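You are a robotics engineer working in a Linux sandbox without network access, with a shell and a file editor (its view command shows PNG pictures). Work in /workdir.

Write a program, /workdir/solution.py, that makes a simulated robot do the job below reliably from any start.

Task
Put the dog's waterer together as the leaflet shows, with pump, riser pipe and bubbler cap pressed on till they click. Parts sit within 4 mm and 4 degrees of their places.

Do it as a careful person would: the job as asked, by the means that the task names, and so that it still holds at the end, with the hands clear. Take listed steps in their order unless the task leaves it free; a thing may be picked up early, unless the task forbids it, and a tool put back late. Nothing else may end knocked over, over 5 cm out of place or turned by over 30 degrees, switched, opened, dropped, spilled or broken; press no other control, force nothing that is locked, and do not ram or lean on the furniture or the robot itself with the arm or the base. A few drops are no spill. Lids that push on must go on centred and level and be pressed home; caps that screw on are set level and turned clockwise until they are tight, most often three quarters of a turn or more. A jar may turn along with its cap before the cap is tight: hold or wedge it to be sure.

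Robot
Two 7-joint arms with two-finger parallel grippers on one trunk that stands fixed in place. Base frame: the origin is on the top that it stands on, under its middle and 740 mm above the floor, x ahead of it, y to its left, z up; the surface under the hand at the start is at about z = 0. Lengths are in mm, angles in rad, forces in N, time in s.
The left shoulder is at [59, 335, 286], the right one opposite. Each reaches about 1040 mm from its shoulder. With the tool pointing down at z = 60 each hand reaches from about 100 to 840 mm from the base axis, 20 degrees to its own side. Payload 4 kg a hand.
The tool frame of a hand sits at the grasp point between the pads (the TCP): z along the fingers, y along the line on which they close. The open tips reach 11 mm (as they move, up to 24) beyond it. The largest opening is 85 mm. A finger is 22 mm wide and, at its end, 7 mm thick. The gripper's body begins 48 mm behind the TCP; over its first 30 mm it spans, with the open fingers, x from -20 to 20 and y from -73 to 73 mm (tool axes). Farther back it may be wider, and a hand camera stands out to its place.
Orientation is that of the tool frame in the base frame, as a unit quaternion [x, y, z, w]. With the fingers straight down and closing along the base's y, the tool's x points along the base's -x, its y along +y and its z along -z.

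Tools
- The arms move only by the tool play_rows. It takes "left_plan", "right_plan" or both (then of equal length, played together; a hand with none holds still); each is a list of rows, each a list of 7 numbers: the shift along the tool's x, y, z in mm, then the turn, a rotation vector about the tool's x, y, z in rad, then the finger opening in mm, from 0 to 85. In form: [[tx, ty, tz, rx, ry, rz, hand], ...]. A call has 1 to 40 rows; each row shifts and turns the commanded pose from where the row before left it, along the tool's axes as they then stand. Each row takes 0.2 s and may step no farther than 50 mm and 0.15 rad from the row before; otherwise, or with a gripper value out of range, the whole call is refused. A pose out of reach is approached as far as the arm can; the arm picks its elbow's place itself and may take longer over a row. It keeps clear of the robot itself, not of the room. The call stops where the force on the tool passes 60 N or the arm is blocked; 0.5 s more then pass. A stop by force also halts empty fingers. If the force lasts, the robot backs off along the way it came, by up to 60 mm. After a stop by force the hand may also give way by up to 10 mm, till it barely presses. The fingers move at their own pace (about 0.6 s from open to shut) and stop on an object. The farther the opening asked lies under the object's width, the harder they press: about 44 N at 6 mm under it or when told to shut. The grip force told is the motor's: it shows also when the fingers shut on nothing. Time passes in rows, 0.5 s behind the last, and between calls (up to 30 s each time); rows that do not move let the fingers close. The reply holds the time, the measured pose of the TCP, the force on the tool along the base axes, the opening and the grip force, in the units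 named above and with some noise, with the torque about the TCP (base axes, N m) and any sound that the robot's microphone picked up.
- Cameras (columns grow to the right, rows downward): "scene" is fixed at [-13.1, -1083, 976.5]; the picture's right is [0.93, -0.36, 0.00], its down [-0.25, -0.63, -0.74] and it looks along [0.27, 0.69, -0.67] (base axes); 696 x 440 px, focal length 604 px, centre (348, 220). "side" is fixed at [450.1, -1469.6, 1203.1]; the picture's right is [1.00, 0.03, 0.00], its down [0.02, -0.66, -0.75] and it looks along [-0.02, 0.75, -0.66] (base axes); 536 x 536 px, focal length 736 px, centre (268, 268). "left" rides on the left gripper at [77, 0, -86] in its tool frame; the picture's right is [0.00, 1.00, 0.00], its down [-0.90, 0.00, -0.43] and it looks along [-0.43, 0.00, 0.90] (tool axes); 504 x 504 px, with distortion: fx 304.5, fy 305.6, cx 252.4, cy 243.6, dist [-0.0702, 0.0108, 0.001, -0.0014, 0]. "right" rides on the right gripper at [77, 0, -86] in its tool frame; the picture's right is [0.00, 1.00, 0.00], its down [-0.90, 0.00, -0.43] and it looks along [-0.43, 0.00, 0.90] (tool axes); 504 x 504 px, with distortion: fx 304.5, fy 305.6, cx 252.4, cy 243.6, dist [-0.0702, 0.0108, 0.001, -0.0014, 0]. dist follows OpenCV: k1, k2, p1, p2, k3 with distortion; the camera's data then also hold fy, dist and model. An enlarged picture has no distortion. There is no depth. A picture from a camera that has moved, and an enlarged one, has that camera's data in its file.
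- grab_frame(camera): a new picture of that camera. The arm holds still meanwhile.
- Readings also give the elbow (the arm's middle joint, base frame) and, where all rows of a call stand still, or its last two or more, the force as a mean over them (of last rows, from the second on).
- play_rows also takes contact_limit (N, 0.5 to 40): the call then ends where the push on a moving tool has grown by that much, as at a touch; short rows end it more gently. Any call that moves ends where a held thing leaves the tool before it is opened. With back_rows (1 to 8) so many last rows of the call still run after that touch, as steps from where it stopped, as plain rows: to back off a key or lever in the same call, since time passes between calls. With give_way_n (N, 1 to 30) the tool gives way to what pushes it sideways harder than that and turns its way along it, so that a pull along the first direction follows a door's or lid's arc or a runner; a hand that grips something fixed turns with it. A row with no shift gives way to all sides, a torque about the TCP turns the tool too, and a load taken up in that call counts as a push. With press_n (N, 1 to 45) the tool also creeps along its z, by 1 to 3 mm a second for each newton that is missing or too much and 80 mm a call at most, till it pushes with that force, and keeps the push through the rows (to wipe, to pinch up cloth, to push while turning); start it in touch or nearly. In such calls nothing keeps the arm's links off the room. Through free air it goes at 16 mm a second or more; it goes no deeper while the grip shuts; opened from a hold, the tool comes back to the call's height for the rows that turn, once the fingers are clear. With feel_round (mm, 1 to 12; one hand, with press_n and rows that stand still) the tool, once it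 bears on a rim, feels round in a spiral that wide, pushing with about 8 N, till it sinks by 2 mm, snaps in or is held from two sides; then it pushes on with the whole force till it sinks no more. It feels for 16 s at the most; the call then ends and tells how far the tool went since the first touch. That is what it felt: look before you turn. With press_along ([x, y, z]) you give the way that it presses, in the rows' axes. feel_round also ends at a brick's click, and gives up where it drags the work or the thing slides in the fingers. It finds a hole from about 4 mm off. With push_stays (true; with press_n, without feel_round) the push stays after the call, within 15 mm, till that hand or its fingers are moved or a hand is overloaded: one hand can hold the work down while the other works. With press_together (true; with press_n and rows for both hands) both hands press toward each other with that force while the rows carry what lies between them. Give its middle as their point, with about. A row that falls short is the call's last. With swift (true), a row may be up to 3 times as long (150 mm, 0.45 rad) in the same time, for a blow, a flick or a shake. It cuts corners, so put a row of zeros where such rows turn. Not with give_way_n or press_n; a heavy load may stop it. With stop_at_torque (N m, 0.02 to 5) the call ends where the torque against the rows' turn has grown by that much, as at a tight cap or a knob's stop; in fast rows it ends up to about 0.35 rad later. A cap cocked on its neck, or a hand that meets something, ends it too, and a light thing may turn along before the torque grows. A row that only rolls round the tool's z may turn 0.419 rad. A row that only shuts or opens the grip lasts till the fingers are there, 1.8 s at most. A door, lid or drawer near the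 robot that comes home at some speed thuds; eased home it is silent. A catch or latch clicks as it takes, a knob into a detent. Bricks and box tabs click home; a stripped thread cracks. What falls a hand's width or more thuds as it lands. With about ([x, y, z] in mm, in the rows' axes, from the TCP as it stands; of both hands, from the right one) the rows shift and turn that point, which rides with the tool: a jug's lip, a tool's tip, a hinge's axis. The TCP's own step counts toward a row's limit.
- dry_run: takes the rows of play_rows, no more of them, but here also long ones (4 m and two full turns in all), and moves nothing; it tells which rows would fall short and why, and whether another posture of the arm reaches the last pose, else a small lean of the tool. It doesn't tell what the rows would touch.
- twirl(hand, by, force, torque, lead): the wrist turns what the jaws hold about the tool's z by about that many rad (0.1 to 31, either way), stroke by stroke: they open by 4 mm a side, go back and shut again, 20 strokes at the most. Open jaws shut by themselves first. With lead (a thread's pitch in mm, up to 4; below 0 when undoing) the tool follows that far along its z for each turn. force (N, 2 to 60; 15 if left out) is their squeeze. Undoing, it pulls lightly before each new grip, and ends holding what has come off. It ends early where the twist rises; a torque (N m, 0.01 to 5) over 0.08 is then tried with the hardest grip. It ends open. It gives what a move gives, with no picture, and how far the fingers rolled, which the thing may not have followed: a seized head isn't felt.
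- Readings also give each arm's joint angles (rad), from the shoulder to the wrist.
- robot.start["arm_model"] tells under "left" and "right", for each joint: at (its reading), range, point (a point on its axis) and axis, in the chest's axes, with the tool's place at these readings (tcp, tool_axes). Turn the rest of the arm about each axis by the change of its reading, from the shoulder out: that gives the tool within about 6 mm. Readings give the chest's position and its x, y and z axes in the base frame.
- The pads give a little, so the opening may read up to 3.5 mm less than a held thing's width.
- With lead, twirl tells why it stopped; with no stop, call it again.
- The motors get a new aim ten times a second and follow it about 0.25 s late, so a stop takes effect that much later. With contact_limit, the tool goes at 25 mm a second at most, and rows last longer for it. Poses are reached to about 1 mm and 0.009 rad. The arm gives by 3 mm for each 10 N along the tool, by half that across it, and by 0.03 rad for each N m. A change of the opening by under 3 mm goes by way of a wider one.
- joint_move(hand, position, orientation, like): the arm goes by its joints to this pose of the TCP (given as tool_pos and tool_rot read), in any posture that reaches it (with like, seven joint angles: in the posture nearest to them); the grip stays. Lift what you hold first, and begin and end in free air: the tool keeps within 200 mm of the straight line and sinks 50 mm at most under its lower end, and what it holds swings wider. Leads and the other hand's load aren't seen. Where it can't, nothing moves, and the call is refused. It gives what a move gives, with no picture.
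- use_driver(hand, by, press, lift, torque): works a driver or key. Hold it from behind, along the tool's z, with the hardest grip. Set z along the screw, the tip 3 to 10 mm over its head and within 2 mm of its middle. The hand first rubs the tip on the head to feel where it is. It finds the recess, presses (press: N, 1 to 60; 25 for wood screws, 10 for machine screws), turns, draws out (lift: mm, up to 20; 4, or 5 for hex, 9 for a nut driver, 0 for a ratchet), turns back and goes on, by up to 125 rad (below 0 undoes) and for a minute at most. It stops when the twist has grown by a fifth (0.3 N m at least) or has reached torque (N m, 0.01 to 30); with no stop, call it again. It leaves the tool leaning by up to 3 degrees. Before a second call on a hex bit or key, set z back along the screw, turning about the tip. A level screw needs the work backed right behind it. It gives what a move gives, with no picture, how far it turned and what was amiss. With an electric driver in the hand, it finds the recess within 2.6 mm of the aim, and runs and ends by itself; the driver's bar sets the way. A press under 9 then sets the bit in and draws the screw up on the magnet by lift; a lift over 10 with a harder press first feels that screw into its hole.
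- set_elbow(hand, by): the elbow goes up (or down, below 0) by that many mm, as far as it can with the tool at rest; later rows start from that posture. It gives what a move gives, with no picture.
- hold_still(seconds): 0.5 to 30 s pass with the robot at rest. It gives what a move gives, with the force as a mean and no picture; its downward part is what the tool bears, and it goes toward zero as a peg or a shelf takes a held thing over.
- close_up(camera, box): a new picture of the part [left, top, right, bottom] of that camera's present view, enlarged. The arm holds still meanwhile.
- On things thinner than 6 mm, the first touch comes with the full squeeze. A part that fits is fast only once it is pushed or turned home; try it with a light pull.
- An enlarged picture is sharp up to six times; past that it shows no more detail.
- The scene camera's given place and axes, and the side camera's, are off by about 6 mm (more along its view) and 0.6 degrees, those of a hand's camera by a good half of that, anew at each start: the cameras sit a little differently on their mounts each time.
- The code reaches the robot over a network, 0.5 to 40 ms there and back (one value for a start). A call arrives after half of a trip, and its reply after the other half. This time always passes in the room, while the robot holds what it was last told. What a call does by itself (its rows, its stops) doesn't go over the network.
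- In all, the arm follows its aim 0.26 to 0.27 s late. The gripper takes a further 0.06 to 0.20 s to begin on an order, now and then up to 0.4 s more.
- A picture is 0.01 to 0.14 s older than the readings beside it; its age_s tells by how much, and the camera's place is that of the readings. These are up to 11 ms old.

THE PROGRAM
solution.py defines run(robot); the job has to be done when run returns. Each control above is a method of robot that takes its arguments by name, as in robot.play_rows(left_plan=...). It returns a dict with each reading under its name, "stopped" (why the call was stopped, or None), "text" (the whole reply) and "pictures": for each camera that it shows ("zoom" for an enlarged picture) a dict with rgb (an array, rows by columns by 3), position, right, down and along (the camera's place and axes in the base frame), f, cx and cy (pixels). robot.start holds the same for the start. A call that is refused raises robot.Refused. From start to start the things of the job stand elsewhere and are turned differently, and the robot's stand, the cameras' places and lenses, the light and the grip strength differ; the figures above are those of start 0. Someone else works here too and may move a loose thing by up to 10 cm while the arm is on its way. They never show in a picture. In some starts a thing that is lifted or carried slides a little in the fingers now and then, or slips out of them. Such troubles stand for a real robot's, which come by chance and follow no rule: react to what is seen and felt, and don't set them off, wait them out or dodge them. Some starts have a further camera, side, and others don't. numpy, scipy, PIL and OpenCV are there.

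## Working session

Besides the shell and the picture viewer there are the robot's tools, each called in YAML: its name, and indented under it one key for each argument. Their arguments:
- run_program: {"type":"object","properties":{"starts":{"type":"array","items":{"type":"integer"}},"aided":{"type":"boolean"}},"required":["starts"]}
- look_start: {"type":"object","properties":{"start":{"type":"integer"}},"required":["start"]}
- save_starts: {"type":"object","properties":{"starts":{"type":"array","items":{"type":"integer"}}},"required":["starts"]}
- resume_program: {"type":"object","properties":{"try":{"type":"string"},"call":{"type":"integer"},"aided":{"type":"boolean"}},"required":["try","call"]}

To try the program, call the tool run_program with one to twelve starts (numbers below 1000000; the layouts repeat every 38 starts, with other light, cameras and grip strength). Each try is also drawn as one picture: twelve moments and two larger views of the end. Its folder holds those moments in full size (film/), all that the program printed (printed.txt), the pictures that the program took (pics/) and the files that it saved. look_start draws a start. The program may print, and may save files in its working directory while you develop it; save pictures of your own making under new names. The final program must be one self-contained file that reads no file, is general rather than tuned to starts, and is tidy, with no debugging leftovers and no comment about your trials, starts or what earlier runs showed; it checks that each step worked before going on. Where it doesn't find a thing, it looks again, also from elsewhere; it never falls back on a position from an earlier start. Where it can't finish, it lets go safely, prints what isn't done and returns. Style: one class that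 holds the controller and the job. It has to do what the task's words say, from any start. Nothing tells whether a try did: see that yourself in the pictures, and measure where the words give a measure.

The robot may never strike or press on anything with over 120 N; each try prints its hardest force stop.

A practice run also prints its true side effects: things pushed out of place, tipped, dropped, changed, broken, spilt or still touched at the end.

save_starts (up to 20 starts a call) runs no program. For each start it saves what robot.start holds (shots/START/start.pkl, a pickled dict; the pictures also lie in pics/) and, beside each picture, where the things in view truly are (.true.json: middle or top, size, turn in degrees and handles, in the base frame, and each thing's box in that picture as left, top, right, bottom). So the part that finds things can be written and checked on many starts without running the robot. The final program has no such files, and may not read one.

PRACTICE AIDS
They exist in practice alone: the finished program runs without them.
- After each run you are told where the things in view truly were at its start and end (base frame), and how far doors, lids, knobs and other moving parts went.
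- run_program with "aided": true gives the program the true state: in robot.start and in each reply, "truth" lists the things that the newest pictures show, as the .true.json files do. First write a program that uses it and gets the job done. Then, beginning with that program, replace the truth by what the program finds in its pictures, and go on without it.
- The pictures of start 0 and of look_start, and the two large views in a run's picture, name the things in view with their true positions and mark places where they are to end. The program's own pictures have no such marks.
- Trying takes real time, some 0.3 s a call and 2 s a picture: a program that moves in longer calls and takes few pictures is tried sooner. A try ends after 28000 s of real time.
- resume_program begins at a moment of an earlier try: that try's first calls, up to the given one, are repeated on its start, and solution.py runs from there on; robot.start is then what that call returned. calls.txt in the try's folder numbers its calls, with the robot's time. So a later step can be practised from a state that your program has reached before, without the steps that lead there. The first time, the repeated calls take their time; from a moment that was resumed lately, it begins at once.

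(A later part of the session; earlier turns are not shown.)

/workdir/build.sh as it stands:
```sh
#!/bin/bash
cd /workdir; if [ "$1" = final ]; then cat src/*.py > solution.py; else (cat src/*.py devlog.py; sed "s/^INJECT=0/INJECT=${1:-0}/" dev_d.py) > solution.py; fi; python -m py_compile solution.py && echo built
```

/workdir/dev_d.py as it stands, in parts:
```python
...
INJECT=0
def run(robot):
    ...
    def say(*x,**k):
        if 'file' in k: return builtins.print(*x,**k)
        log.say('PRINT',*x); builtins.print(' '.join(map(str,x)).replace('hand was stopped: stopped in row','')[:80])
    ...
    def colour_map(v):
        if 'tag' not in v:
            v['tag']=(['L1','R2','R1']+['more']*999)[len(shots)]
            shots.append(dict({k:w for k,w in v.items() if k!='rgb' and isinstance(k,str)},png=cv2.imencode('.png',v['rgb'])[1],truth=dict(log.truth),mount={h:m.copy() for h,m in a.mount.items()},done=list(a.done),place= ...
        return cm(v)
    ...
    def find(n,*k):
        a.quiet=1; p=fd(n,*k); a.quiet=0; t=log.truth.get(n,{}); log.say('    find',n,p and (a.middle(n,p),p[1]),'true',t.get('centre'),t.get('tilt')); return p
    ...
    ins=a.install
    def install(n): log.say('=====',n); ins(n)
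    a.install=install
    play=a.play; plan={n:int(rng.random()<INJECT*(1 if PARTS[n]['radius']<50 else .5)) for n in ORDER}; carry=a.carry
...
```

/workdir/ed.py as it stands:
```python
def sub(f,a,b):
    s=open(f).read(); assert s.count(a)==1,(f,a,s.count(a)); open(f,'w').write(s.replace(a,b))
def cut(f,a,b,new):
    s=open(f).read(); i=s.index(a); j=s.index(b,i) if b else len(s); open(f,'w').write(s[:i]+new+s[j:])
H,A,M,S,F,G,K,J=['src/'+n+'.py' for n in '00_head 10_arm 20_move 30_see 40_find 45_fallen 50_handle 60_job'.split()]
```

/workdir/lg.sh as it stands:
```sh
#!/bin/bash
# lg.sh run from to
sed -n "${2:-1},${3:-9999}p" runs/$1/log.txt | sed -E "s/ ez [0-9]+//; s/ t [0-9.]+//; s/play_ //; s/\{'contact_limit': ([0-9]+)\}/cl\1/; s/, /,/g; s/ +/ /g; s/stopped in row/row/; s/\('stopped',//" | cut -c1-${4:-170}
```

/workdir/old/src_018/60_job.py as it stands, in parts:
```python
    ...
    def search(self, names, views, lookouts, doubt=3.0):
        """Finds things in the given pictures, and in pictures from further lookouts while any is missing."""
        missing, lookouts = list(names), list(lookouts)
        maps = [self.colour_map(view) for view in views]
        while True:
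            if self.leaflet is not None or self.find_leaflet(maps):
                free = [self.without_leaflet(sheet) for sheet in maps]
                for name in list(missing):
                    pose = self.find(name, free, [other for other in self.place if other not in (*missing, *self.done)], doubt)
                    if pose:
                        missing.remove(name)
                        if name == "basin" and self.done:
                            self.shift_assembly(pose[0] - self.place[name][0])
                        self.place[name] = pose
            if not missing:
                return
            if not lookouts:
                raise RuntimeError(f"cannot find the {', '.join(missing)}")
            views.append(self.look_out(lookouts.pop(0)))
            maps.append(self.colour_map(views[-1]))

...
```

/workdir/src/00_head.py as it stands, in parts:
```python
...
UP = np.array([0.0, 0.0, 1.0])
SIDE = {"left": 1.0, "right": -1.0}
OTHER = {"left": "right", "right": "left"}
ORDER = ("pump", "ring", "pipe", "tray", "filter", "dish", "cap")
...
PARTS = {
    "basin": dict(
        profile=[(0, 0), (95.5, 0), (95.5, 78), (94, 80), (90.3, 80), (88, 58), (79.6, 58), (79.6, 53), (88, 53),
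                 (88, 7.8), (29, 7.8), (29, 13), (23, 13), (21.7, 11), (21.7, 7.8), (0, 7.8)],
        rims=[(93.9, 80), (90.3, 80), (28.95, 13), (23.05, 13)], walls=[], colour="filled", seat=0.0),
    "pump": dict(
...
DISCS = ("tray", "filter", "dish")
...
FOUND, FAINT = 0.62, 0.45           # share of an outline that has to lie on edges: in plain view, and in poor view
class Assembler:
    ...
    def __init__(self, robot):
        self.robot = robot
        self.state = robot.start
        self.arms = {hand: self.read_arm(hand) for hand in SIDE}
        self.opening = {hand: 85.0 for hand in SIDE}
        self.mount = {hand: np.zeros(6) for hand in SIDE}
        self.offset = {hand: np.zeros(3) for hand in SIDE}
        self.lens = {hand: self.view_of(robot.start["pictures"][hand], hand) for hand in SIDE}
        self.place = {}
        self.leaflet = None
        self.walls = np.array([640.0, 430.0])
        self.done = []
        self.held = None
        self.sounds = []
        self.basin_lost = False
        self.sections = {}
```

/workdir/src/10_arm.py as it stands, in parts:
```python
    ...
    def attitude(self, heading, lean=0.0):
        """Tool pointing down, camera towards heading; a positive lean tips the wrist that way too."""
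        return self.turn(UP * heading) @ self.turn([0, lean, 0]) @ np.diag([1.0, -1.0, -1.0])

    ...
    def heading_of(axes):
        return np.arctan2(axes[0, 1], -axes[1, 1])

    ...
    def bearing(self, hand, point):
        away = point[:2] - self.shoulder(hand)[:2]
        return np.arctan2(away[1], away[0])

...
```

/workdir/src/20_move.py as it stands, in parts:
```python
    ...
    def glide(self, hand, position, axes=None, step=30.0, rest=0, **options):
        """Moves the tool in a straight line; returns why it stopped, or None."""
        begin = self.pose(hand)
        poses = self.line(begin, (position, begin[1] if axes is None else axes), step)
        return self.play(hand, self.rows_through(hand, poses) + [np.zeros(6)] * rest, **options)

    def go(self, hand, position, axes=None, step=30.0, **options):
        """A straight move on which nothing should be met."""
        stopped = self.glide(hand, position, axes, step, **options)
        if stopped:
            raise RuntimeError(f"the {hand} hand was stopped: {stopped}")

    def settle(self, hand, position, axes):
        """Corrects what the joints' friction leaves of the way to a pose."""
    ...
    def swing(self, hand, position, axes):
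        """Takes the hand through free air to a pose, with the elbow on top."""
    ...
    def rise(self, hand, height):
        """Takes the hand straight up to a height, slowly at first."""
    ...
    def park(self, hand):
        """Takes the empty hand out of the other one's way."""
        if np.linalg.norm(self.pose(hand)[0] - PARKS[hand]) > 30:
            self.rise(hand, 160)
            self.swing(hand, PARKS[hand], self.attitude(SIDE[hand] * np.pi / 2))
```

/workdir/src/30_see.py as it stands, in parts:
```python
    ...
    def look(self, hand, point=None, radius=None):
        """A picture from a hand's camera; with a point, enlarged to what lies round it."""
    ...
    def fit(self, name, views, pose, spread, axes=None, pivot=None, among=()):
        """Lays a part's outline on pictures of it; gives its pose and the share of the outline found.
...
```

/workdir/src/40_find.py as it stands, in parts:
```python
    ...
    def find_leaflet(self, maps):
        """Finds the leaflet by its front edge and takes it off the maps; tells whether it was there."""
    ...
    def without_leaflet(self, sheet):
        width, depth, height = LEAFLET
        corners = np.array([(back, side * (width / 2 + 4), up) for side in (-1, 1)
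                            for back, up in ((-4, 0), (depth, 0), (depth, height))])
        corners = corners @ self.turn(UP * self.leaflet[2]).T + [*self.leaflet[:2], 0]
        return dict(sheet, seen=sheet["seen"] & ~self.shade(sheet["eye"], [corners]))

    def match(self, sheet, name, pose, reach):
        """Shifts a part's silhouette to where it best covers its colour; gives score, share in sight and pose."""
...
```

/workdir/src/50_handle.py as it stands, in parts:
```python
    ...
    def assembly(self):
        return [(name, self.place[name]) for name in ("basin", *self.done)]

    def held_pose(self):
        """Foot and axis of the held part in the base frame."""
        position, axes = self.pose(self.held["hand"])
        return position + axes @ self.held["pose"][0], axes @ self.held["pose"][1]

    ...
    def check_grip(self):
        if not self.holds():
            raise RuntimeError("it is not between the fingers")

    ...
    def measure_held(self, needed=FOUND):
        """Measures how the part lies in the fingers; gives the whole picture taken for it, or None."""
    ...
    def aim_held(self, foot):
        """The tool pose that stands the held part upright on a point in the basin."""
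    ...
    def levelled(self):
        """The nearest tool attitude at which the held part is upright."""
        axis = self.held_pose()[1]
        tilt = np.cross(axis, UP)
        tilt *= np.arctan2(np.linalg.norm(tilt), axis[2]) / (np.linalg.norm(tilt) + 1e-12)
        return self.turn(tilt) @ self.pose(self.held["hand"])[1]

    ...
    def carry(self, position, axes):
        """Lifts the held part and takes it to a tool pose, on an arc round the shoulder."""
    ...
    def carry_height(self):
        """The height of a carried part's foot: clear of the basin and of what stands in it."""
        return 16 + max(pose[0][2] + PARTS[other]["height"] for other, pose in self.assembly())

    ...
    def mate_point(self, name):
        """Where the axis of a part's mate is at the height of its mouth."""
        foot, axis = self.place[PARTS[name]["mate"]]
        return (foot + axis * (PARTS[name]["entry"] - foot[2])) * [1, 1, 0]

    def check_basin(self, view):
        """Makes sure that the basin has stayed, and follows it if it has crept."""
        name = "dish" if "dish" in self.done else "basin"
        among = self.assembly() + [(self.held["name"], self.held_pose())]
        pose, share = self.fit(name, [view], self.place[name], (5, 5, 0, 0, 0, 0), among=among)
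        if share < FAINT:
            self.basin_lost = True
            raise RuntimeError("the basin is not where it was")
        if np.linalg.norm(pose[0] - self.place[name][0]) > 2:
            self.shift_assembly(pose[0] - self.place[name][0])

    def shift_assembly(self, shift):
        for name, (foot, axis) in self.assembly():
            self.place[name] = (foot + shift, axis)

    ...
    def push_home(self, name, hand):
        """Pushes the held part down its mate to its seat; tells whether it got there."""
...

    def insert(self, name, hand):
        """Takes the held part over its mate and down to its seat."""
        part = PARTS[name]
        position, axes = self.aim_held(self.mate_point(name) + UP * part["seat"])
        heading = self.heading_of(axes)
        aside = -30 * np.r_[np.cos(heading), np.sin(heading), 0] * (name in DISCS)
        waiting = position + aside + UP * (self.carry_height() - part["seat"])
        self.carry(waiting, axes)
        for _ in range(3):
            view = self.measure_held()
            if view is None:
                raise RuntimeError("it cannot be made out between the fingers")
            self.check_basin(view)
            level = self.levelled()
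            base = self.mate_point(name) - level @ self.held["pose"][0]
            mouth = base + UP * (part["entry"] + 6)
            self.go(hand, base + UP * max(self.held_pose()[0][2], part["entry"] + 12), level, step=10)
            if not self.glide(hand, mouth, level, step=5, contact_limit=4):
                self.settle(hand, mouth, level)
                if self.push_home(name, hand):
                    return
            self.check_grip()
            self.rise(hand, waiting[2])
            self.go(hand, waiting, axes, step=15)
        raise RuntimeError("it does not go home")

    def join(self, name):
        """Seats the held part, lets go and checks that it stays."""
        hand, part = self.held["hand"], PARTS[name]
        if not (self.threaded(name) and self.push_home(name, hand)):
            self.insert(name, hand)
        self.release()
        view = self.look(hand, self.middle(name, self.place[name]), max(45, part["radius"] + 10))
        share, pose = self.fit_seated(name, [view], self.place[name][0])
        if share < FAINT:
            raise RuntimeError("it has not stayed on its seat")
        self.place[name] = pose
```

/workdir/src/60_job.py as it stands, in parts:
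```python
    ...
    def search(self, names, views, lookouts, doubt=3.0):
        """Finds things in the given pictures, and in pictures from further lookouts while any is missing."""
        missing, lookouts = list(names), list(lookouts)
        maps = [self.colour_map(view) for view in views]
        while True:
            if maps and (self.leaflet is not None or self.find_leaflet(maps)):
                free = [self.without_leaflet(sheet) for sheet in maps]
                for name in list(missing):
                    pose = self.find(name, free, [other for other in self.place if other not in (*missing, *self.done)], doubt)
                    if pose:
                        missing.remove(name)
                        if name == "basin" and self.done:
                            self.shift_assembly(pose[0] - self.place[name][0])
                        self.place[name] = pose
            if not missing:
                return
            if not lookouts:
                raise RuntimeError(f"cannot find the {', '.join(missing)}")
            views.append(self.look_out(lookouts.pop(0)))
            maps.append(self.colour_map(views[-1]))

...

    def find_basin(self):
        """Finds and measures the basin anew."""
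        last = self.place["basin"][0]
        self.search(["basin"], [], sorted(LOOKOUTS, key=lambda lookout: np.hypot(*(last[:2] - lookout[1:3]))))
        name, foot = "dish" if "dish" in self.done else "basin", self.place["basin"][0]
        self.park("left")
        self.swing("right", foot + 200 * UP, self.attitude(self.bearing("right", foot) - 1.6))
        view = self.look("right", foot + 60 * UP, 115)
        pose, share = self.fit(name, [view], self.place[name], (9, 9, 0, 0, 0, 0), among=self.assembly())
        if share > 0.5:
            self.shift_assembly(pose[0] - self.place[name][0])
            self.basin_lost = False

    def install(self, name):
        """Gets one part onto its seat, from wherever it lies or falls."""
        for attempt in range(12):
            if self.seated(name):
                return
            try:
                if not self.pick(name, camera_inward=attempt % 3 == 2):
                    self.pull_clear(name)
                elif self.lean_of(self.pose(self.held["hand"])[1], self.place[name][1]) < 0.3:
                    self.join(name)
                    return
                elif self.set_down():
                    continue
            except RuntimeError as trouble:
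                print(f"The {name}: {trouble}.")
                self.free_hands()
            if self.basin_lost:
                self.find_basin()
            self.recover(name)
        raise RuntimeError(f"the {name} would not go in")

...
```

run_program:
  starts: [37,101,20,102,103,104]
  aided: true

```text
start 37: the program ran to its end; ended at 763 s after 475 calls; force stops 0; side effects: none; picture: runs/024_start37/film.png
truly, at the start (base frame, mm): waterer basin middle [280.0, -147.0, 40.0], turned 71.0 degrees; foam ring middle [421.0, -402.0, 12.0], turned 100.0 degrees; filter tray middle [173.0, 123.0, 10.0], turned -70.0 degrees; carbon filter middle [486.0, 222.0, 9.0], turned -86.0 degrees; drinking dish middle [256.0, -441.0, 12.0], turned 85.0 degrees; waterer pump middle [439.0, -673.0, 21.0], turned -5.0 degrees; riser pipe middle [300.0, -632.0, 38.0], turned -125.0 degrees; bubbler cap middle [549.0, -398.0, 13.0], turned 171.0 degrees; dog waterer leaflet middle [562.0, -111.0, 133.0], turned -88.0 degrees
truly, at the end (base frame, mm): waterer basin middle [280.0, -147.0, 40.0], turned 71.0 degrees; foam ring middle [279.0, -146.0, 25.0], turned -64.0 degrees; filter tray middle [280.0, -146.0, 68.0], turned -71.0 degrees; carbon filter middle [280.0, -146.0, 70.0], turned -136.0 degrees; drinking dish middle [281.0, -146.0, 86.0], turned 154.0 degrees; waterer pump middle [280.0, -147.0, 29.0], turned 72.0 degrees; riser pipe middle [280.0, -147.0, 76.0], turned -19.0 degrees; bubbler cap middle [280.0, -147.0, 115.0], turned -139.0 degrees; dog waterer leaflet middle [562.0, -111.0, 133.0], turned -88.0 degrees
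The pump: it is not where it was seen.
  pump found ([380, -647, 21], 0) true ([380, -647, 21], 0) calls 49 64
The ring: INJECTED 0.57.
  ring found ([394, -278, 12], 180) true ([394, -278, 12], 180) calls 112 127
  ring found ([467, -513, 28], 90) true ([467, -513, 28], 90) calls 153 168
The pipe: INJECTED 0.60.
  pipe found ([360, -257, 9], 94) true ([360, -257, 9], 94) calls 236 251
  pipe found ([463, -451, 9], 94) true ([463, -451, 9], 94) calls 276 291
The waterer is put together.
sn sn sn calls 475

start 101: the program ran to its end; ended at 716 s after 405 calls; force stops 0; side effects: none; picture: runs/024_start101/film.png
truly, at the start (base frame, mm): waterer basin middle [276.0, -73.0, 40.0], turned -102.0 degrees; foam ring middle [490.0, -342.0, 12.0], turned -143.0 degrees; filter tray middle [129.0, 154.0, 10.0], turned 94.0 degrees; carbon filter middle [379.0, 257.0, 9.0], turned -16.0 degrees; drinking dish middle [290.0, -315.0, 12.0], turned 79.0 degrees; waterer pump middle [178.0, -525.0, 21.0], turned -138.0 degrees; riser pipe middle [330.0, -558.0, 38.0], turned 114.0 degrees; bubbler cap middle [444.0, -514.0, 13.0], turned -17.0 degrees; dog waterer leaflet middle [606.0, -37.0, 133.0], turned -92.0 degrees
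truly, at the end (base frame, mm): waterer basin middle [276.0, -73.0, 40.0], turned -102.0 degrees; foam ring middle [275.0, -73.0, 25.0], turned -105.0 degrees; filter tray middle [276.0, -74.0, 68.0], turned 94.0 degrees; carbon filter middle [276.0, -74.0, 70.0], turned -66.0 degrees; drinking dish middle [275.0, -73.0, 86.0], turned 115.0 degrees; waterer pump middle [276.0, -73.0, 29.0], turned -27.0 degrees; riser pipe middle [276.0, -73.0, 76.0], turned -155.0 degrees; bubbler cap middle [276.0, -73.0, 115.0], turned 53.0 degrees
The ring: INJECTED 0.73.
  ring found ([309, -83, 36], 140) true ([309, -83, 36], 140) calls 92 107
  ring found ([523, -425, 12], 0) true ([523, -425, 12], 0) calls 128 143
The cap: INJECTED 0.73.
  cap found ([376, -123, 24], 114) true ([376, -124, 24], 114) calls 302 328
  cap found ([390, 103, 13], 0) true ([390, 103, 13], 0) calls 352 368
The waterer is put together.
sn sn th sn calls 405

start 20: the program ran to its end; ended at 985 s after 588 calls; force stops 0; side effects: none; picture: runs/024_start20/film.png
truly, at the start (base frame, mm): waterer basin middle [366.0, -159.0, 40.0], turned -94.0 degrees; foam ring middle [91.0, -444.0, 12.0], turned 8.0 degrees; filter tray middle [385.0, 54.0, 10.0], turned -2.0 degrees; carbon filter middle [249.0, 291.0, 9.0], turned 119.0 degrees; drinking dish middle [286.0, -386.0, 12.0], turned -81.0 degrees; waterer pump middle [472.0, -444.0, 21.0], turned 35.0 degrees; riser pipe middle [208.0, -164.0, 38.0], turned 146.0 degrees; bubbler cap middle [293.0, -589.0, 13.0], turned 24.0 degrees; dog waterer leaflet middle [602.0, -41.0, 133.0], turned -92.0 degrees
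truly, at the end (base frame, mm): waterer basin middle [366.0, -159.0, 40.0], turned -94.0 degrees; filter tray middle [367.0, -160.0, 68.0], turned -22.0 degrees; carbon filter middle [368.0, -160.0, 70.0], turned 76.0 degrees; drinking dish middle [366.0, -158.0, 86.0], turned -42.0 degrees; waterer pump middle [366.0, -159.0, 29.0], turned 25.0 degrees; riser pipe middle [366.0, -159.0, 76.0], turned 125.0 degrees; bubbler cap middle [366.0, -159.0, 115.0], turned -123.0 degrees
The pump: INJECTED 0.64.
  pump found ([480, -234, 21], 90) true ([480, -234, 21], 90) calls 55 70
  pump found ([476, -400, 20], 90) true ([476, -399, 21], 90) calls 90 105
The pump: it is not where it was seen.
  pump found ([491, -473, 21], 0) true ([491, -473, 21], 0) calls 140 155
The filter: INJECTED 0.72.
  filter found ([368, 14, 9], 0) true ([368, 15, 9], 0) calls 314 331
The cap: INJECTED 0.80.
  cap found ([529, -366, 13], 0) true ([529, -366, 13], 0) calls 407 552
The waterer is put together.
sn sn sn calls 588

start 102: the program ran to its end; ended at 486 s after 298 calls; force stops 0; side effects: none; picture: runs/024_start102/film.png
truly, at the start (base frame, mm): waterer basin middle [350.0, -30.0, 40.0], turned -90.0 degrees; foam ring middle [236.0, -489.0, 12.0], turned -16.0 degrees; filter tray middle [433.0, 187.0, 10.0], turned -100.0 degrees; carbon filter middle [568.0, 421.0, 9.0], turned 150.0 degrees; drinking dish middle [221.0, -254.0, 12.0], turned -1.0 degrees; waterer pump middle [419.0, -387.0, 21.0], turned -145.0 degrees; riser pipe middle [524.0, -341.0, 38.0], turned -115.0 degrees; bubbler cap middle [597.0, -261.0, 13.0], turned 173.0 degrees; dog waterer leaflet middle [662.0, 40.0, 133.0], turned -91.0 degrees
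truly, at the end (base frame, mm): waterer basin middle [350.0, -30.0, 40.0], turned -90.0 degrees; foam ring middle [350.0, -29.0, 25.0], turned 65.0 degrees; filter tray middle [351.0, -29.0, 68.0], turned -130.0 degrees; carbon filter middle [351.0, -28.0, 70.0], turned 98.0 degrees; drinking dish middle [349.0, -30.0, 86.0], turned 20.0 degrees; riser pipe middle [350.0, -30.0, 76.0], turned -80.0 degrees; bubbler cap middle [350.0, -30.0, 115.0], turned -146.0 degrees
The ring: it is not where it was seen.
  ring found ([314, -480, 12], 0) true ([315, -479, 12], 0) calls 79 94
The filter: it is not between the fingers.
  filter found ([482, 248, 9], 0) true ([483, 248, 9], 0) calls 190 205
The waterer is put together.
sn sn sn calls 298

start 103: the program ran to its end; ended at 418 s after 258 calls; force stops 0; side effects: none; picture: runs/024_start103/film.png
truly, at the start (base frame, mm): waterer basin middle [231.0, -136.0, 40.0], turned -95.0 degrees; foam ring middle [500.0, -426.0, 12.0], turned 176.0 degrees; filter tray middle [174.0, 118.0, 10.0], turned -3.0 degrees; carbon filter middle [392.0, 315.0, 9.0], turned 103.0 degrees; drinking dish middle [218.0, -361.0, 12.0], turned -89.0 degrees; waterer pump middle [410.0, -538.0, 21.0], turned 81.0 degrees; riser pipe middle [427.0, -304.0, 38.0], turned 46.0 degrees; bubbler cap middle [50.0, -506.0, 13.0], turned 99.0 degrees; dog waterer leaflet middle [536.0, -47.0, 133.0], turned -86.0 degrees
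truly, at the end (base frame, mm): waterer basin middle [231.0, -136.0, 40.0], turned -95.0 degrees; foam ring middle [231.0, -137.0, 25.0], turned -124.0 degrees; filter tray middle [231.0, -137.0, 68.0], turned -13.0 degrees; carbon filter middle [231.0, -138.0, 70.0], turned 34.0 degrees; drinking dish middle [232.0, -135.0, 86.0], turned -29.0 degrees; waterer pump middle [231.0, -136.0, 29.0], turned 161.0 degrees; riser pipe middle [231.0, -136.0, 76.0], turned 86.0 degrees; bubbler cap middle [231.0, -136.0, 115.0], turned -111.0 degrees; dog waterer leaflet middle [536.0, -47.0, 133.0], turned -86.0 degrees
The waterer is put together.
sn sn sn calls 258

start 104: the program ran to its end; ended at 801 s after 451 calls; force stops 0; side effects: none; picture: runs/024_start104/film.png
truly, at the start (base frame, mm): waterer basin middle [238.0, -75.0, 40.0], turned -95.0 degrees; foam ring middle [313.0, -510.0, 12.0], turned -131.0 degrees; filter tray middle [186.0, 144.0, 10.0], turned -87.0 degrees; carbon filter middle [462.0, 301.0, 9.0], turned 74.0 degrees; drinking dish middle [251.0, -323.0, 12.0], turned -75.0 degrees; waterer pump middle [217.0, -546.0, 21.0], turned 31.0 degrees; riser pipe middle [502.0, -474.0, 38.0], turned 91.0 degrees; bubbler cap middle [450.0, -335.0, 13.0], turned -112.0 degrees; dog waterer leaflet middle [534.0, -54.0, 133.0], turned -80.0 degrees
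truly, at the end (base frame, mm): waterer basin middle [238.0, -75.0, 40.0], turned -95.0 degrees; foam ring middle [239.0, -75.0, 25.0], turned 103.0 degrees; filter tray middle [239.0, -76.0, 68.0], turned -97.0 degrees; carbon filter middle [239.0, -76.0, 70.0], turned 14.0 degrees; drinking dish middle [238.0, -76.0, 86.0], turned -15.0 degrees; waterer pump middle [238.0, -75.0, 29.0], turned 48.0 degrees; riser pipe middle [238.0, -75.0, 76.0], turned 162.0 degrees; bubbler cap middle [238.0, -75.0, 115.0], turned -53.0 degrees; dog waterer leaflet middle [534.0, -54.0, 133.0], turned -80.0 degrees
The pump: INJECTED 0.61.
  pump found ([427, -231, 21], 89) true ([427, -231, 21], 90) calls 59 85
  pump found ([569, -366, 21], 0) true ([570, -366, 21], 0) calls 108 123
The ring: INJECTED 0.75.
  ring found ([348, -197, 12], 180) true ([348, -197, 12], 180) calls 174 189
  ring found ([578, -511, 29], 90) true ([578, -511, 29], 90) calls 211 226
  ring found ([369, -524, 12], 0) true ([369, -524, 12], 0) calls 248 263
The waterer is put together.
th sn sn sn calls 451
```

```bash
cd /workdir && awk '/RECOVER cap/{p=1} p' runs/024_start20/log.txt | grep -E "joint|identify|PRINT|REFUSED" | sed -E "s/ F .*//; s/ t [0-9.]+//" | cut -c1-150 | head -50
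```

```text
409 joint r 1  [367.3, -159.7, 289.8]
412 joint r 1  [350.3, -133.2, 255.0]
    identify cap 0.06 (array([ 325.51, -194.26,   75.62]), array([-0.  , -0.01,  1.  ]))
423 joint r 1  [382.8, -177.7, 249.3]
    identify cap 0.22 (array([ 357.34, -234.53,   71.15]), array([-0.27,  0.5 ,  0.82]))
434 joint r 1  [382.3, -179.0, 179.8]
    identify cap 0.27 (array([ 352.86, -238.52,   16.94]), array([0.23, 0.42, 0.88]))
445 joint r 1  [369.8, -219.4, 319.7]
448 joint r 1  [339.1, -174.1, 180.0]
    identify cap 0.0 None
459 joint r 1  [394.6, -174.1, 179.8]
    identify cap 0.0 None
470 joint r 1  [394.5, -173.9, 249.0]
    identify cap 0.06 (array([ 382.45, -186.44,   69.65]), array([ 0.02, -0.64,  0.76]))
481 joint r 1  [330.4, -130.2, 320.3]
484 joint r 1  [325.7, -182.7, 235.8]
    identify cap 0.08 (array([ 307.75, -238.74,   56.33]), array([0.44, 0.44, 0.79]))
495 joint r 1  [323.0, -180.4, 179.9]
    identify cap 0.12 (array([ 304.99, -240.62,   18.26]), array([ 0.19, -0.75,  0.63]))
506 joint r 1  [376.0, -89.9, 236.1]
    identify cap 0.0 None
517 joint r 1  [380.2, -340.1, 320.1]
520 joint r 1  [287.1, -176.2, 236.4]
    identify cap 0.26 (array([ 279.84, -198.53,   54.95]), array([-0.7 , -0.53,  0.48]))
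531 joint r 1  [367.5, -126.8, 179.6]
    identify cap 0.0 None
542 joint r 1  [470.1, -357.3, 172.4]
    identify cap 0.73 (array([ 529.19, -366.47,   13.6 ]), array([ 0.  , -0.01,  1.  ]))
PRINT   cap found ([529, -366, 13], 0) true ([529, -366, 13], 0) calls 407 552
553 joint r 1  [528.7, -366.1, 122.2]
588 joint r 1  [349.6, -399.7, 290.5]
PRINT The waterer is put together.
PRINT sn sn sn calls 588
```

```bash
cd /workdir && python - <<'E'
from ed import *
sub('dev_d.py',"    def install(n): log.say('=====',n); ins(n)\n","""    wrong=set(rng.choice(ORDER,2,replace=False)) if INJECT<0 else ()
    def install(n):
        log.say('=====',n)
        if n in wrong:
            real=a.place['basin'][0].copy(); ca=a.carry
            def c2(position,axes):
                a.carry=ca; th=rng.uniform(0,6.3); d=rng.uniform(15,90)*np.array([np.cos(th),np.sin(th),0]); a.shift_assembly(d); say('WRONG',n,d.round()); return ca(position+d,axes)
            a.carry=c2
        ins(n)
""")
E
./build.sh -1
```

```text
built
```

run_program:
  starts: [105,106,107,108]
  aided: true

```text
start 105: the program ran to its end; ended at 595 s after 289 calls; force stops 0; side effects: none; picture: runs/025_start105/film.png
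truly, at the start (base frame, mm): waterer basin middle [358.0, 17.0, 40.0], turned 95.0 degrees; foam ring middle [661.0, -230.0, 12.0], turned -118.0 degrees; filter tray middle [296.0, 318.0, 10.0], turned 5.0 degrees; carbon filter middle [558.0, 470.0, 9.0], turned 175.0 degrees; drinking dish middle [272.0, -217.0, 12.0], turned -4.0 degrees; waterer pump middle [354.0, -375.0, 21.0], turned 175.0 degrees; riser pipe middle [447.0, -253.0, 38.0], turned -144.0 degrees; bubbler cap middle [522.0, -187.0, 13.0], turned 168.0 degrees; dog waterer leaflet middle [599.0, 110.0, 133.0], turned -92.0 degrees
truly, at the end (base frame, mm): waterer basin middle [358.0, 17.0, 40.0], turned 95.0 degrees; foam ring middle [358.0, 16.0, 25.0], turned -79.0 degrees; filter tray middle [357.0, 17.0, 68.0], turned -44.0 degrees; carbon filter middle [169.0, -39.0, 9.0], turned 85.0 degrees; drinking dish middle [272.0, -217.0, 12.0], turned -4.0 degrees; waterer pump middle [358.0, 17.0, 29.0], turned -125.0 degrees; riser pipe middle [358.0, 17.0, 76.0], turned -64.0 degrees; bubbler cap middle [522.0, -187.0, 13.0], turned 168.0 degrees; dog waterer leaflet middle [599.0, 110.0, 133.0], turned -92.0 degrees
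WRONG pipe [10. 22.  0.]
The pipe: the basin is not where it was.
  pipe found ([170, 82, 38], 0) true ([170, 81, 38], 0) calls 146 162
WRONG filter [-5. 26.  0.]
The filter: the basin is not where it was.
Stopped: cannot find the basin.
Not put in: filter, dish, cap.
sn sn calls 289

start 106: the program ran to its end; ended at 523 s after 268 calls; force stops 0; side effects: none; picture: runs/025_start106/film.png
truly, at the start (base frame, mm): waterer basin middle [314.0, -61.0, 40.0], turned -70.0 degrees; foam ring middle [184.0, -458.0, 12.0], turned -104.0 degrees; filter tray middle [263.0, 187.0, 10.0], turned -92.0 degrees; carbon filter middle [402.0, 418.0, 9.0], turned -100.0 degrees; drinking dish middle [525.0, -373.0, 12.0], turned -118.0 degrees; waterer pump middle [350.0, -495.0, 21.0], turned 32.0 degrees; riser pipe middle [391.0, 199.0, 38.0], turned -28.0 degrees; bubbler cap middle [151.0, -344.0, 13.0], turned -161.0 degrees; dog waterer leaflet middle [624.0, 40.0, 133.0], turned -90.0 degrees
truly, at the end (base frame, mm): waterer basin middle [314.0, -61.0, 40.0], turned -70.0 degrees; foam ring middle [313.0, -61.0, 25.0], turned -4.0 degrees; filter tray middle [315.0, -61.0, 68.0], turned -102.0 degrees; carbon filter middle [371.0, 199.0, 9.0], turned -140.0 degrees; drinking dish middle [525.0, -373.0, 12.0], turned -118.0 degrees; waterer pump middle [314.0, -61.0, 29.0], turned 112.0 degrees; riser pipe middle [314.0, -61.0, 76.0], turned -68.0 degrees; bubbler cap middle [151.0, -344.0, 13.0], turned -161.0 degrees; dog waterer leaflet middle [624.0, 40.0, 133.0], turned -90.0 degrees
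WRONG tray [-29.  79.   0.]
The tray: the basin is not where it was.
  tray found ([372, 200, 10], 0) true ([372, 200, 10], 0) calls 164 180
WRONG filter [-23.  59.   0.]
The filter: the basin is not where it was.
Stopped: cannot find the basin.
Not put in: filter, dish, cap.
sn sn calls 268

start 107: the program ran to its end; ended at 622 s after 321 calls; force stops 0; side effects: none; picture: runs/025_start107/film.png
truly, at the start (base frame, mm): waterer basin middle [296.0, -19.0, 40.0], turned -172.0 degrees; foam ring middle [431.0, -186.0, 12.0], turned 169.0 degrees; filter tray middle [330.0, 195.0, 10.0], turned -90.0 degrees; carbon filter middle [494.0, 426.0, 9.0], turned 29.0 degrees; drinking dish middle [252.0, -277.0, 12.0], turned 68.0 degrees; waterer pump middle [207.0, -464.0, 21.0], turned 176.0 degrees; riser pipe middle [467.0, -105.0, 38.0], turned 146.0 degrees; bubbler cap middle [509.0, -23.0, 13.0], turned -9.0 degrees; dog waterer leaflet middle [658.0, 28.0, 133.0], turned -93.0 degrees
truly, at the end (base frame, mm): waterer basin middle [296.0, -19.0, 40.0], turned -172.0 degrees; filter tray middle [296.0, -20.0, 68.0], turned -120.0 degrees; carbon filter middle [297.0, -20.0, 70.0], turned -41.0 degrees; drinking dish middle [296.0, -20.0, 86.0], turned 109.0 degrees; waterer pump middle [296.0, -19.0, 29.0], turned -84.0 degrees; riser pipe middle [296.0, -19.0, 76.0], turned 167.0 degrees; bubbler cap middle [371.0, 120.0, 13.0], turned 31.0 degrees
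WRONG ring [-6. 30.  0.]
The ring: the basin is not where it was.
  ring found ([450, -319, 12], 0) true ([450, -319, 12], 0) calls 113 128
WRONG cap [ 61. -48.   0.]
The cap: the basin is not where it was.
Stopped: cannot find the basin.
Not put in: cap.
sn sn calls 321

start 108: the program ran to its end; ended at 647 s after 344 calls; force stops 0; side effects: none; picture: runs/025_start108/film.png
truly, at the start (base frame, mm): waterer basin middle [365.0, -14.0, 40.0], turned -87.0 degrees; foam ring middle [336.0, -458.0, 12.0], turned 132.0 degrees; filter tray middle [330.0, 195.0, 10.0], turned -90.0 degrees; carbon filter middle [336.0, 433.0, 9.0], turned -30.0 degrees; drinking dish middle [365.0, -282.0, 12.0], turned 95.0 degrees; waterer pump middle [564.0, -298.0, 21.0], turned -38.0 degrees; riser pipe middle [184.0, -21.0, 38.0], turned 148.0 degrees; bubbler cap middle [516.0, -133.0, 13.0], turned -112.0 degrees; dog waterer leaflet middle [667.0, 42.0, 133.0], turned -89.0 degrees
truly, at the end (base frame, mm): waterer basin middle [365.0, -14.0, 40.0], turned -87.0 degrees; foam ring middle [365.0, -14.0, 25.0], turned -157.0 degrees; filter tray middle [365.0, -12.0, 68.0], turned -111.0 degrees; carbon filter middle [365.0, -12.0, 70.0], turned -101.0 degrees; drinking dish middle [365.0, -14.0, 86.0], turned 169.0 degrees; riser pipe middle [365.0, -14.0, 78.0], turned 129.0 degrees; bubbler cap middle [371.0, -161.0, 13.0], turned -106.0 degrees
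WRONG dish [57. 14.  0.]
The dish: the basin is not where it was.
  dish found ([209, 161, 12], 0) true ([209, 161, 12], 0) calls 235 251
WRONG cap [ 2. 58.  0.]
The cap: the basin is not where it was.
Stopped: cannot find the basin.
Not put in: cap.
sn sn po calls 344
```

```bash
cd /workdir && grep -n "pop" runs/025_start108/log.txt | cut -c1-200; n=$(grep -n "pop" runs/025_start108/log.txt | head -1 | cut -d: -f1); ./lg.sh 025_start108 $((n-28)) $((n+12)) 220
```

```text
261:307 play_ r 2  t 514.1 [371.1, -162.3, 53.4] F [1.69, -5.52, -0.4] op 63.3 0.1 ez 649 [('heard', 'pop')]
274 l 17 cl3 [364.6,-14.6,107.2] F [0.1,-0.2,-2.1] op 33.3 22.7 ['row 17 (left hand): TOUCH; th')]
275 l 2 [364.6,-14.5,107.3] F [0.29,-0.06,-0.77] op 49.9 0.0 
276 l 7 [365.4,-14.0,196.9] F [0.6,-0.8,0.0] op 49.9 0.0 
277 l 2 [365.5,-13.0,196.7] F [-0.01,0.18,-0.05] op 84.9 0.0 
 fit#37 dish left mid [363.31 -14.18 86.36] moved [-0.14 0.09 0.26] tilt 0.2 q 0.89 true [363.0,-14.0,86.0] tilt 0
===== cap
280 joint l 1 [330.7,299.8,300.3] F [0.7,0.5,-0.2] op 84.9 0.1 
281 joint r 1 [515.0,-132.3,121.9] F [-0.5,-0.7,-0.1] op 84.8 0.1 
282 r 2 [515.2,-132.6,122.3] F [-0.14,-0.09,-0.01] op 64.4 0.0 
 fit#38 cap right mid [ 515.15 -132.95 12.9 ] moved [-0.14 -0.44 0. ] tilt 0.0 q 0.98 true [516.0,-133.0,13.0] tilt 0
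285 r 3 [513.7,-132.5,71.9] F [-0.2,-0.7,0.2] op 64.4 0.0 
286 r 9 cl5 [516.3,-133.2,28.8] F [0.2,-0.1,0.0] op 64.4 0.1 
 fit#39 cap right mid [ 515.01 -132.78 12.9 ] moved [-0.15 0.16 0. ] tilt 0.0 q 0.98 true [516.0,-133.0,13.0] tilt 0
289 r 1 [515.0,-133.7,27.4] F [-0.6,-0.4,0.7] op 64.4 0.1 
290 r 1 [516.2,-132.5,27.8] F [0.4,-0.8,0.4] op 64.4 0.0 
291 r 1 [514.9,-132.6,27.5] F [-0.7,-0.2,0.4] op 64.4 0.0 
292 r 2 [514.9,-132.6,27.5] F [0.08,0.18,0.14] op 45.4 19.0 
PRINT WRONG cap [ 2. 58. 0.]
293 r 9 [513.4,-133.2,156.9] F [0.6,0.2,-1.6] op 45.4 18.7 
294 r 12 [366.4,43.9,159.9] F [-0.3,-0.3,-0.5] op 45.4 18.9 
 fit#40 cap right mid [366.83 43.36 145.24] moved [-0.18 -0.24 -0.16] tilt 0.4 q 0.87 true [367.0,44.0,145.0] tilt 0
 fit#41 dish right mid [370.4 42.54 86.36] moved [ 5.28 -0.94 0. ] tilt 0.2 q 0.08 true [363.0,-14.0,86.0] tilt 0
PRINT The cap: the basin is not where it was.
299 r 4 [367.0,42.9,189.7] F [0.4,-0.2,-0.2] op 45.4 18.8 
 fit#42 cap right mid [367.01 42.88 175.31] moved [-0.19 0.04 -0.02] tilt 0.4 q 0.88 true [367.0,43.0,176.0] tilt 0
304 joint r 1 [370.1,-160.3,127.4] F [0.5,-1.2,-0.2] op 45.4 18.6 
305 r 5 [369.9,-160.0,53.8] F [0.4,-1.3,-0.1] op 45.4 18.8 
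306 r 13 cl3 [370.1,-159.8,53.1] F [0.6,-1.2,0.0] op 45.4 18.5 ['row 2 (right hand): TOUCH; th')]
307 r 2 [371.1,-162.3,53.4] F [1.69,-5.52,-0.4] op 63.3 0.1 [('heard','pop')]
308 r 9 [370.5,-157.9,185.5] F [-0.5,-0.4,0.0] op 63.7 0.2 
309 r 2 [370.8,-157.8,185.6] F [0.09,-0.03,0.09] op 85.2 0.1 
310 joint r 1 [350.0,-400.3,290.0] F [-0.4,0.4,-0.3] op 85.2 0.0 
311 joint l 1 [350.2,149.4,319.6] F [0.1,-0.3,-0.1] op 84.9 0.0 
 shot 12
 find basin None true [365.0,-14.0,40.0] 0
314 joint l 1 [330.7,299.7,300.2] F [0.3,-0.2,-0.4] op 84.9 0.0 
315 joint r 1 [329.5,-129.7,320.5] F [0.6,0.1,0.2] op 85.2 0.0 
 shot 13
 find basin None true [365.0,-14.0,40.0] 0
318 joint r 1 [349.9,-400.4,290.4] F [0.0,-0.4,1.0] op 84.9 0.0 
319 joint l 1 [370.5,224.7,320.0] F [0.1,-0.8,-0.3] op 84.9 0.1 
```

```bash
cd /workdir && python - <<'E'
from ed import *
sub(H,"        self.basin_lost = False\n","")
sub(M,'"""Takes the empty hand out of the other one\'s way."""','"""Takes a hand out of the other one\'s way."""')
cut(K,'    def check_basin(self, view):','    def shift_assembly(','''    def follow_basin(self, view, spread):
        """Measures the basin while a part is held, and follows it if it has crept; tells whether it was there."""
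        name = "dish" if "dish" in self.done else "basin"
        among = self.assembly() + [(self.held["name"], self.held_pose())]
        pose, share = self.fit(name, [view], self.place[name], (spread, spread, 0, 0, 0, 0), among=among)
        if share >= FAINT and np.linalg.norm(pose[0] - self.place[name][0]) > 2:
            self.shift_assembly(pose[0] - self.place[name][0])
        return share >= FAINT

    def find_basin(self, hand):
        """Looks with the free hand's camera for where the basin has gone."""
        self.park(OTHER[hand])
        last = self.place["basin"][0]
        for ahead in (0, -70, 60):
            self.swing(hand, last + [ahead, 0, 290], self.attitude(self.bearing(hand, last) + 1.6 * SIDE[hand]))
            sheet = self.without_leaflet(self.colour_map(self.look(hand)))
            foot = self.match(sheet, "basin", (last, UP), 140)[2][0]
            self.shift_assembly(foot - self.place["basin"][0])
            if self.follow_basin(self.look(hand, foot + 60 * UP, 115), 9):
                self.park(hand)
                return
        self.shift_assembly(last - self.place["basin"][0])
        raise RuntimeError("the basin cannot be found")

''')
cut(K,'    def insert(self, name, hand):','    def join(','''    def insert(self, name, hand):
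        """Takes the held part over its mate and down to its seat."""
        part, searched = PARTS[name], False
        for _ in range(4):
            position, axes = self.aim_held(self.mate_point(name) + UP * part["seat"])
            heading = self.heading_of(axes)
            aside = -30 * np.r_[np.cos(heading), np.sin(heading), 0] * (name in DISCS)
            waiting = position + aside + UP * (self.carry_height() - part["seat"])
            self.carry(waiting, axes)
            view = self.measure_held()
            if view is None:
                raise RuntimeError("it cannot be made out between the fingers")
            if not self.follow_basin(view, 5) and not searched:
                self.find_basin(OTHER[hand])
                searched = True
                continue
            level = self.levelled()
            base = self.mate_point(name) - level @ self.held["pose"][0]
            mouth = base + UP * (part["entry"] + 6)
            self.go(hand, base + UP * max(self.held_pose()[0][2], part["entry"] + 12), level, step=10)
            if not self.glide(hand, mouth, level, step=5, contact_limit=4):
                self.settle(hand, mouth, level)
                if self.push_home(name, hand):
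                    return
            self.check_grip()
            self.rise(hand, waiting[2])
        raise RuntimeError("it does not go home")

''')
cut(J,'    def find_basin(self):','    def install(','')
sub(J,'''            if self.basin_lost:
                self.find_basin()
''','')
sub(J,'''                        if name == "basin" and self.done:
                            self.shift_assembly(pose[0] - self.place[name][0])
''','')
sub(J,'''                    pose = self.find(name, free, [other for other in self.place if other not in (*missing, *self.done)], doubt)''','''                    pose = self.find(name, free, [other for other in self.place if other not in missing], doubt)''')
sub(J,'if maps and (self.leaflet is not None or self.find_leaflet(maps)):','if self.leaflet is not None or self.find_leaflet(maps):')
E
./build.sh -1
```

```text
built
```

run_program:
  starts: [105,106,107,108]
  aided: true

```text
start 105: the program ran to its end; ended at 517 s after 295 calls; force stops 0; side effects: none; picture: runs/026_start105/film.png
truly, at the start (base frame, mm): waterer basin middle [358.0, 17.0, 40.0], turned 95.0 degrees; foam ring middle [661.0, -230.0, 12.0], turned -118.0 degrees; filter tray middle [296.0, 318.0, 10.0], turned 5.0 degrees; carbon filter middle [558.0, 470.0, 9.0], turned 175.0 degrees; drinking dish middle [272.0, -217.0, 12.0], turned -4.0 degrees; waterer pump middle [354.0, -375.0, 21.0], turned 175.0 degrees; riser pipe middle [447.0, -253.0, 38.0], turned -144.0 degrees; bubbler cap middle [522.0, -187.0, 13.0], turned 168.0 degrees; dog waterer leaflet middle [599.0, 110.0, 133.0], turned -92.0 degrees
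truly, at the end (base frame, mm): waterer basin middle [358.0, 17.0, 40.0], turned 95.0 degrees; foam ring middle [357.0, 16.0, 25.0], turned -78.0 degrees; filter tray middle [358.0, 16.0, 68.0], turned -44.0 degrees; carbon filter middle [358.0, 16.0, 70.0], turned -95.0 degrees; drinking dish middle [358.0, 17.0, 86.0], turned 16.0 degrees; waterer pump middle [358.0, 17.0, 29.0], turned -125.0 degrees; riser pipe middle [358.0, 17.0, 76.0], turned -95.0 degrees; bubbler cap middle [358.0, 17.0, 115.0], turned -163.0 degrees; dog waterer leaflet middle [599.0, 110.0, 133.0], turned -92.0 degrees
WRONG pipe [10. 22.  0.]
WRONG filter [-5. 26.  0.]
The waterer is put together.
sn sn sn calls 295

start 106: the program ran to its end; ended at 1064 s after 669 calls; force stops 0; side effects: none; picture: runs/026_start106/film.png
truly, at the start (base frame, mm): waterer basin middle [314.0, -61.0, 40.0], turned -70.0 degrees; foam ring middle [184.0, -458.0, 12.0], turned -104.0 degrees; filter tray middle [263.0, 187.0, 10.0], turned -92.0 degrees; carbon filter middle [402.0, 418.0, 9.0], turned -100.0 degrees; drinking dish middle [525.0, -373.0, 12.0], turned -118.0 degrees; waterer pump middle [350.0, -495.0, 21.0], turned 32.0 degrees; riser pipe middle [391.0, 199.0, 38.0], turned -28.0 degrees; bubbler cap middle [151.0, -344.0, 13.0], turned -161.0 degrees; dog waterer leaflet middle [624.0, 40.0, 133.0], turned -90.0 degrees
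truly, at the end (base frame, mm): waterer basin middle [314.0, -61.0, 40.0], turned -70.0 degrees; foam ring middle [313.0, -61.0, 25.0], turned -4.0 degrees; filter tray middle [314.0, -61.0, 68.0], turned 8.0 degrees; carbon filter middle [314.0, -61.0, 70.0], turned -20.0 degrees; drinking dish middle [314.0, -61.0, 86.0], turned -67.0 degrees; waterer pump middle [314.0, -61.0, 29.0], turned 111.0 degrees; riser pipe middle [314.0, -61.0, 76.0], turned -68.0 degrees; bubbler cap middle [151.0, -344.0, 13.0], turned -161.0 degrees; dog waterer leaflet middle [624.0, 40.0, 133.0], turned -90.0 degrees
The tray: it is not where it was seen.
  tray found ([179, 197, 10], 0) true ([179, 197, 10], 0) calls 138 153
WRONG tray [-29.  79.   0.]
WRONG filter [-23.  59.   0.]
The cap: it is not between the fingers.
  cap found ([151, -344, 13], 0) true ([151, -344, 13], 0) calls 276 293
The cap: it is not between the fingers.
  cap found ([152, -344, 13], 0) true ([151, -344, 13], 0) calls 310 327
The cap: it is not between the fingers.
  cap found ([151, -344, 13], 0) true ([151, -344, 13], 0) calls 344 361
The cap: it is not between the fingers.
  cap found ([151, -344, 13], 0) true ([151, -344, 13], 0) calls 378 395
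The cap: it is not between the fingers.
  cap found ([151, -344, 13], 0) true ([151, -344, 13], 0) calls 412 429
The cap: it is not between the fingers.
  cap found ([151, -344, 13], 0) true ([151, -344, 13], 0) calls 446 463
The cap: it is not between the fingers.
  cap found ([151, -344, 13], 0) true ([151, -344, 13], 0) calls 480 497
The cap: it is not between the fingers.
  cap found ([151, -344, 13], 0) true ([151, -344, 13], 0) calls 514 531
The cap: it is not between the fingers.
  cap found ([151, -344, 13], 0) true ([151, -344, 13], 0) calls 548 565
The cap: it is not between the fingers.
  cap found ([151, -344, 13], 0) true ([151, -344, 13], 0) calls 582 599
The cap: it is not between the fingers.
  cap found ([151, -344, 13], 0) true ([151, -344, 13], 0) calls 616 633
The cap: it is not between the fingers.
  cap found ([151, -344, 13], 0) true ([151, -344, 13], 0) calls 650 667
Stopped: the cap would not go in.
Not put in: cap.
sn sn calls 669

start 107: the program ran to its end; ended at 544 s after 325 calls; force stops 0; side effects: none; picture: runs/026_start107/film.png
truly, at the start (base frame, mm): waterer basin middle [296.0, -19.0, 40.0], turned -172.0 degrees; foam ring middle [431.0, -186.0, 12.0], turned 169.0 degrees; filter tray middle [330.0, 195.0, 10.0], turned -90.0 degrees; carbon filter middle [494.0, 426.0, 9.0], turned 29.0 degrees; drinking dish middle [252.0, -277.0, 12.0], turned 68.0 degrees; waterer pump middle [207.0, -464.0, 21.0], turned 176.0 degrees; riser pipe middle [467.0, -105.0, 38.0], turned 146.0 degrees; bubbler cap middle [509.0, -23.0, 13.0], turned -9.0 degrees; dog waterer leaflet middle [658.0, 28.0, 133.0], turned -93.0 degrees
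truly, at the end (base frame, mm): waterer basin middle [296.0, -19.0, 40.0], turned -172.0 degrees; filter tray middle [296.0, -19.0, 68.0], turned -120.0 degrees; carbon filter middle [296.0, -19.0, 70.0], turned -41.0 degrees; drinking dish middle [295.0, -19.0, 86.0], turned 112.0 degrees; waterer pump middle [296.0, -19.0, 29.0], turned -84.0 degrees; riser pipe middle [296.0, -19.0, 76.0], turned 167.0 degrees; bubbler cap middle [296.0, -19.0, 115.0], turned -9.0 degrees
WRONG ring [-6. 30.  0.]
The dish: it is not between the fingers.
  dish found ([249, -278, 12], 0) true ([249, -278, 12], 0) calls 218 233
WRONG cap [ 61. -48.   0.]
The waterer is put together.
sn sn sn calls 325

start 108: the program ran to its end; ended at 501 s after 297 calls; force stops 0; side effects: none; picture: runs/026_start108/film.png
truly, at the start (base frame, mm): waterer basin middle [365.0, -14.0, 40.0], turned -87.0 degrees; foam ring middle [336.0, -458.0, 12.0], turned 132.0 degrees; filter tray middle [330.0, 195.0, 10.0], turned -90.0 degrees; carbon filter middle [336.0, 433.0, 9.0], turned -30.0 degrees; drinking dish middle [365.0, -282.0, 12.0], turned 95.0 degrees; waterer pump middle [564.0, -298.0, 21.0], turned -38.0 degrees; riser pipe middle [184.0, -21.0, 38.0], turned 148.0 degrees; bubbler cap middle [516.0, -133.0, 13.0], turned -112.0 degrees; dog waterer leaflet middle [667.0, 42.0, 133.0], turned -89.0 degrees
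truly, at the end (base frame, mm): waterer basin middle [365.0, -14.0, 40.0], turned -87.0 degrees; foam ring middle [364.0, -14.0, 25.0], turned -157.0 degrees; filter tray middle [364.0, -16.0, 68.0], turned -110.0 degrees; carbon filter middle [364.0, -17.0, 70.0], turned -100.0 degrees; drinking dish middle [365.0, -13.0, 86.0], turned 145.0 degrees; riser pipe middle [365.0, -14.0, 76.0], turned 128.0 degrees; bubbler cap middle [365.0, -14.0, 115.0], turned -112.0 degrees
WRONG dish [57. 14.  0.]
WRONG cap [ 2. 58.  0.]
The waterer is put together.
sn sn sn calls 297
```

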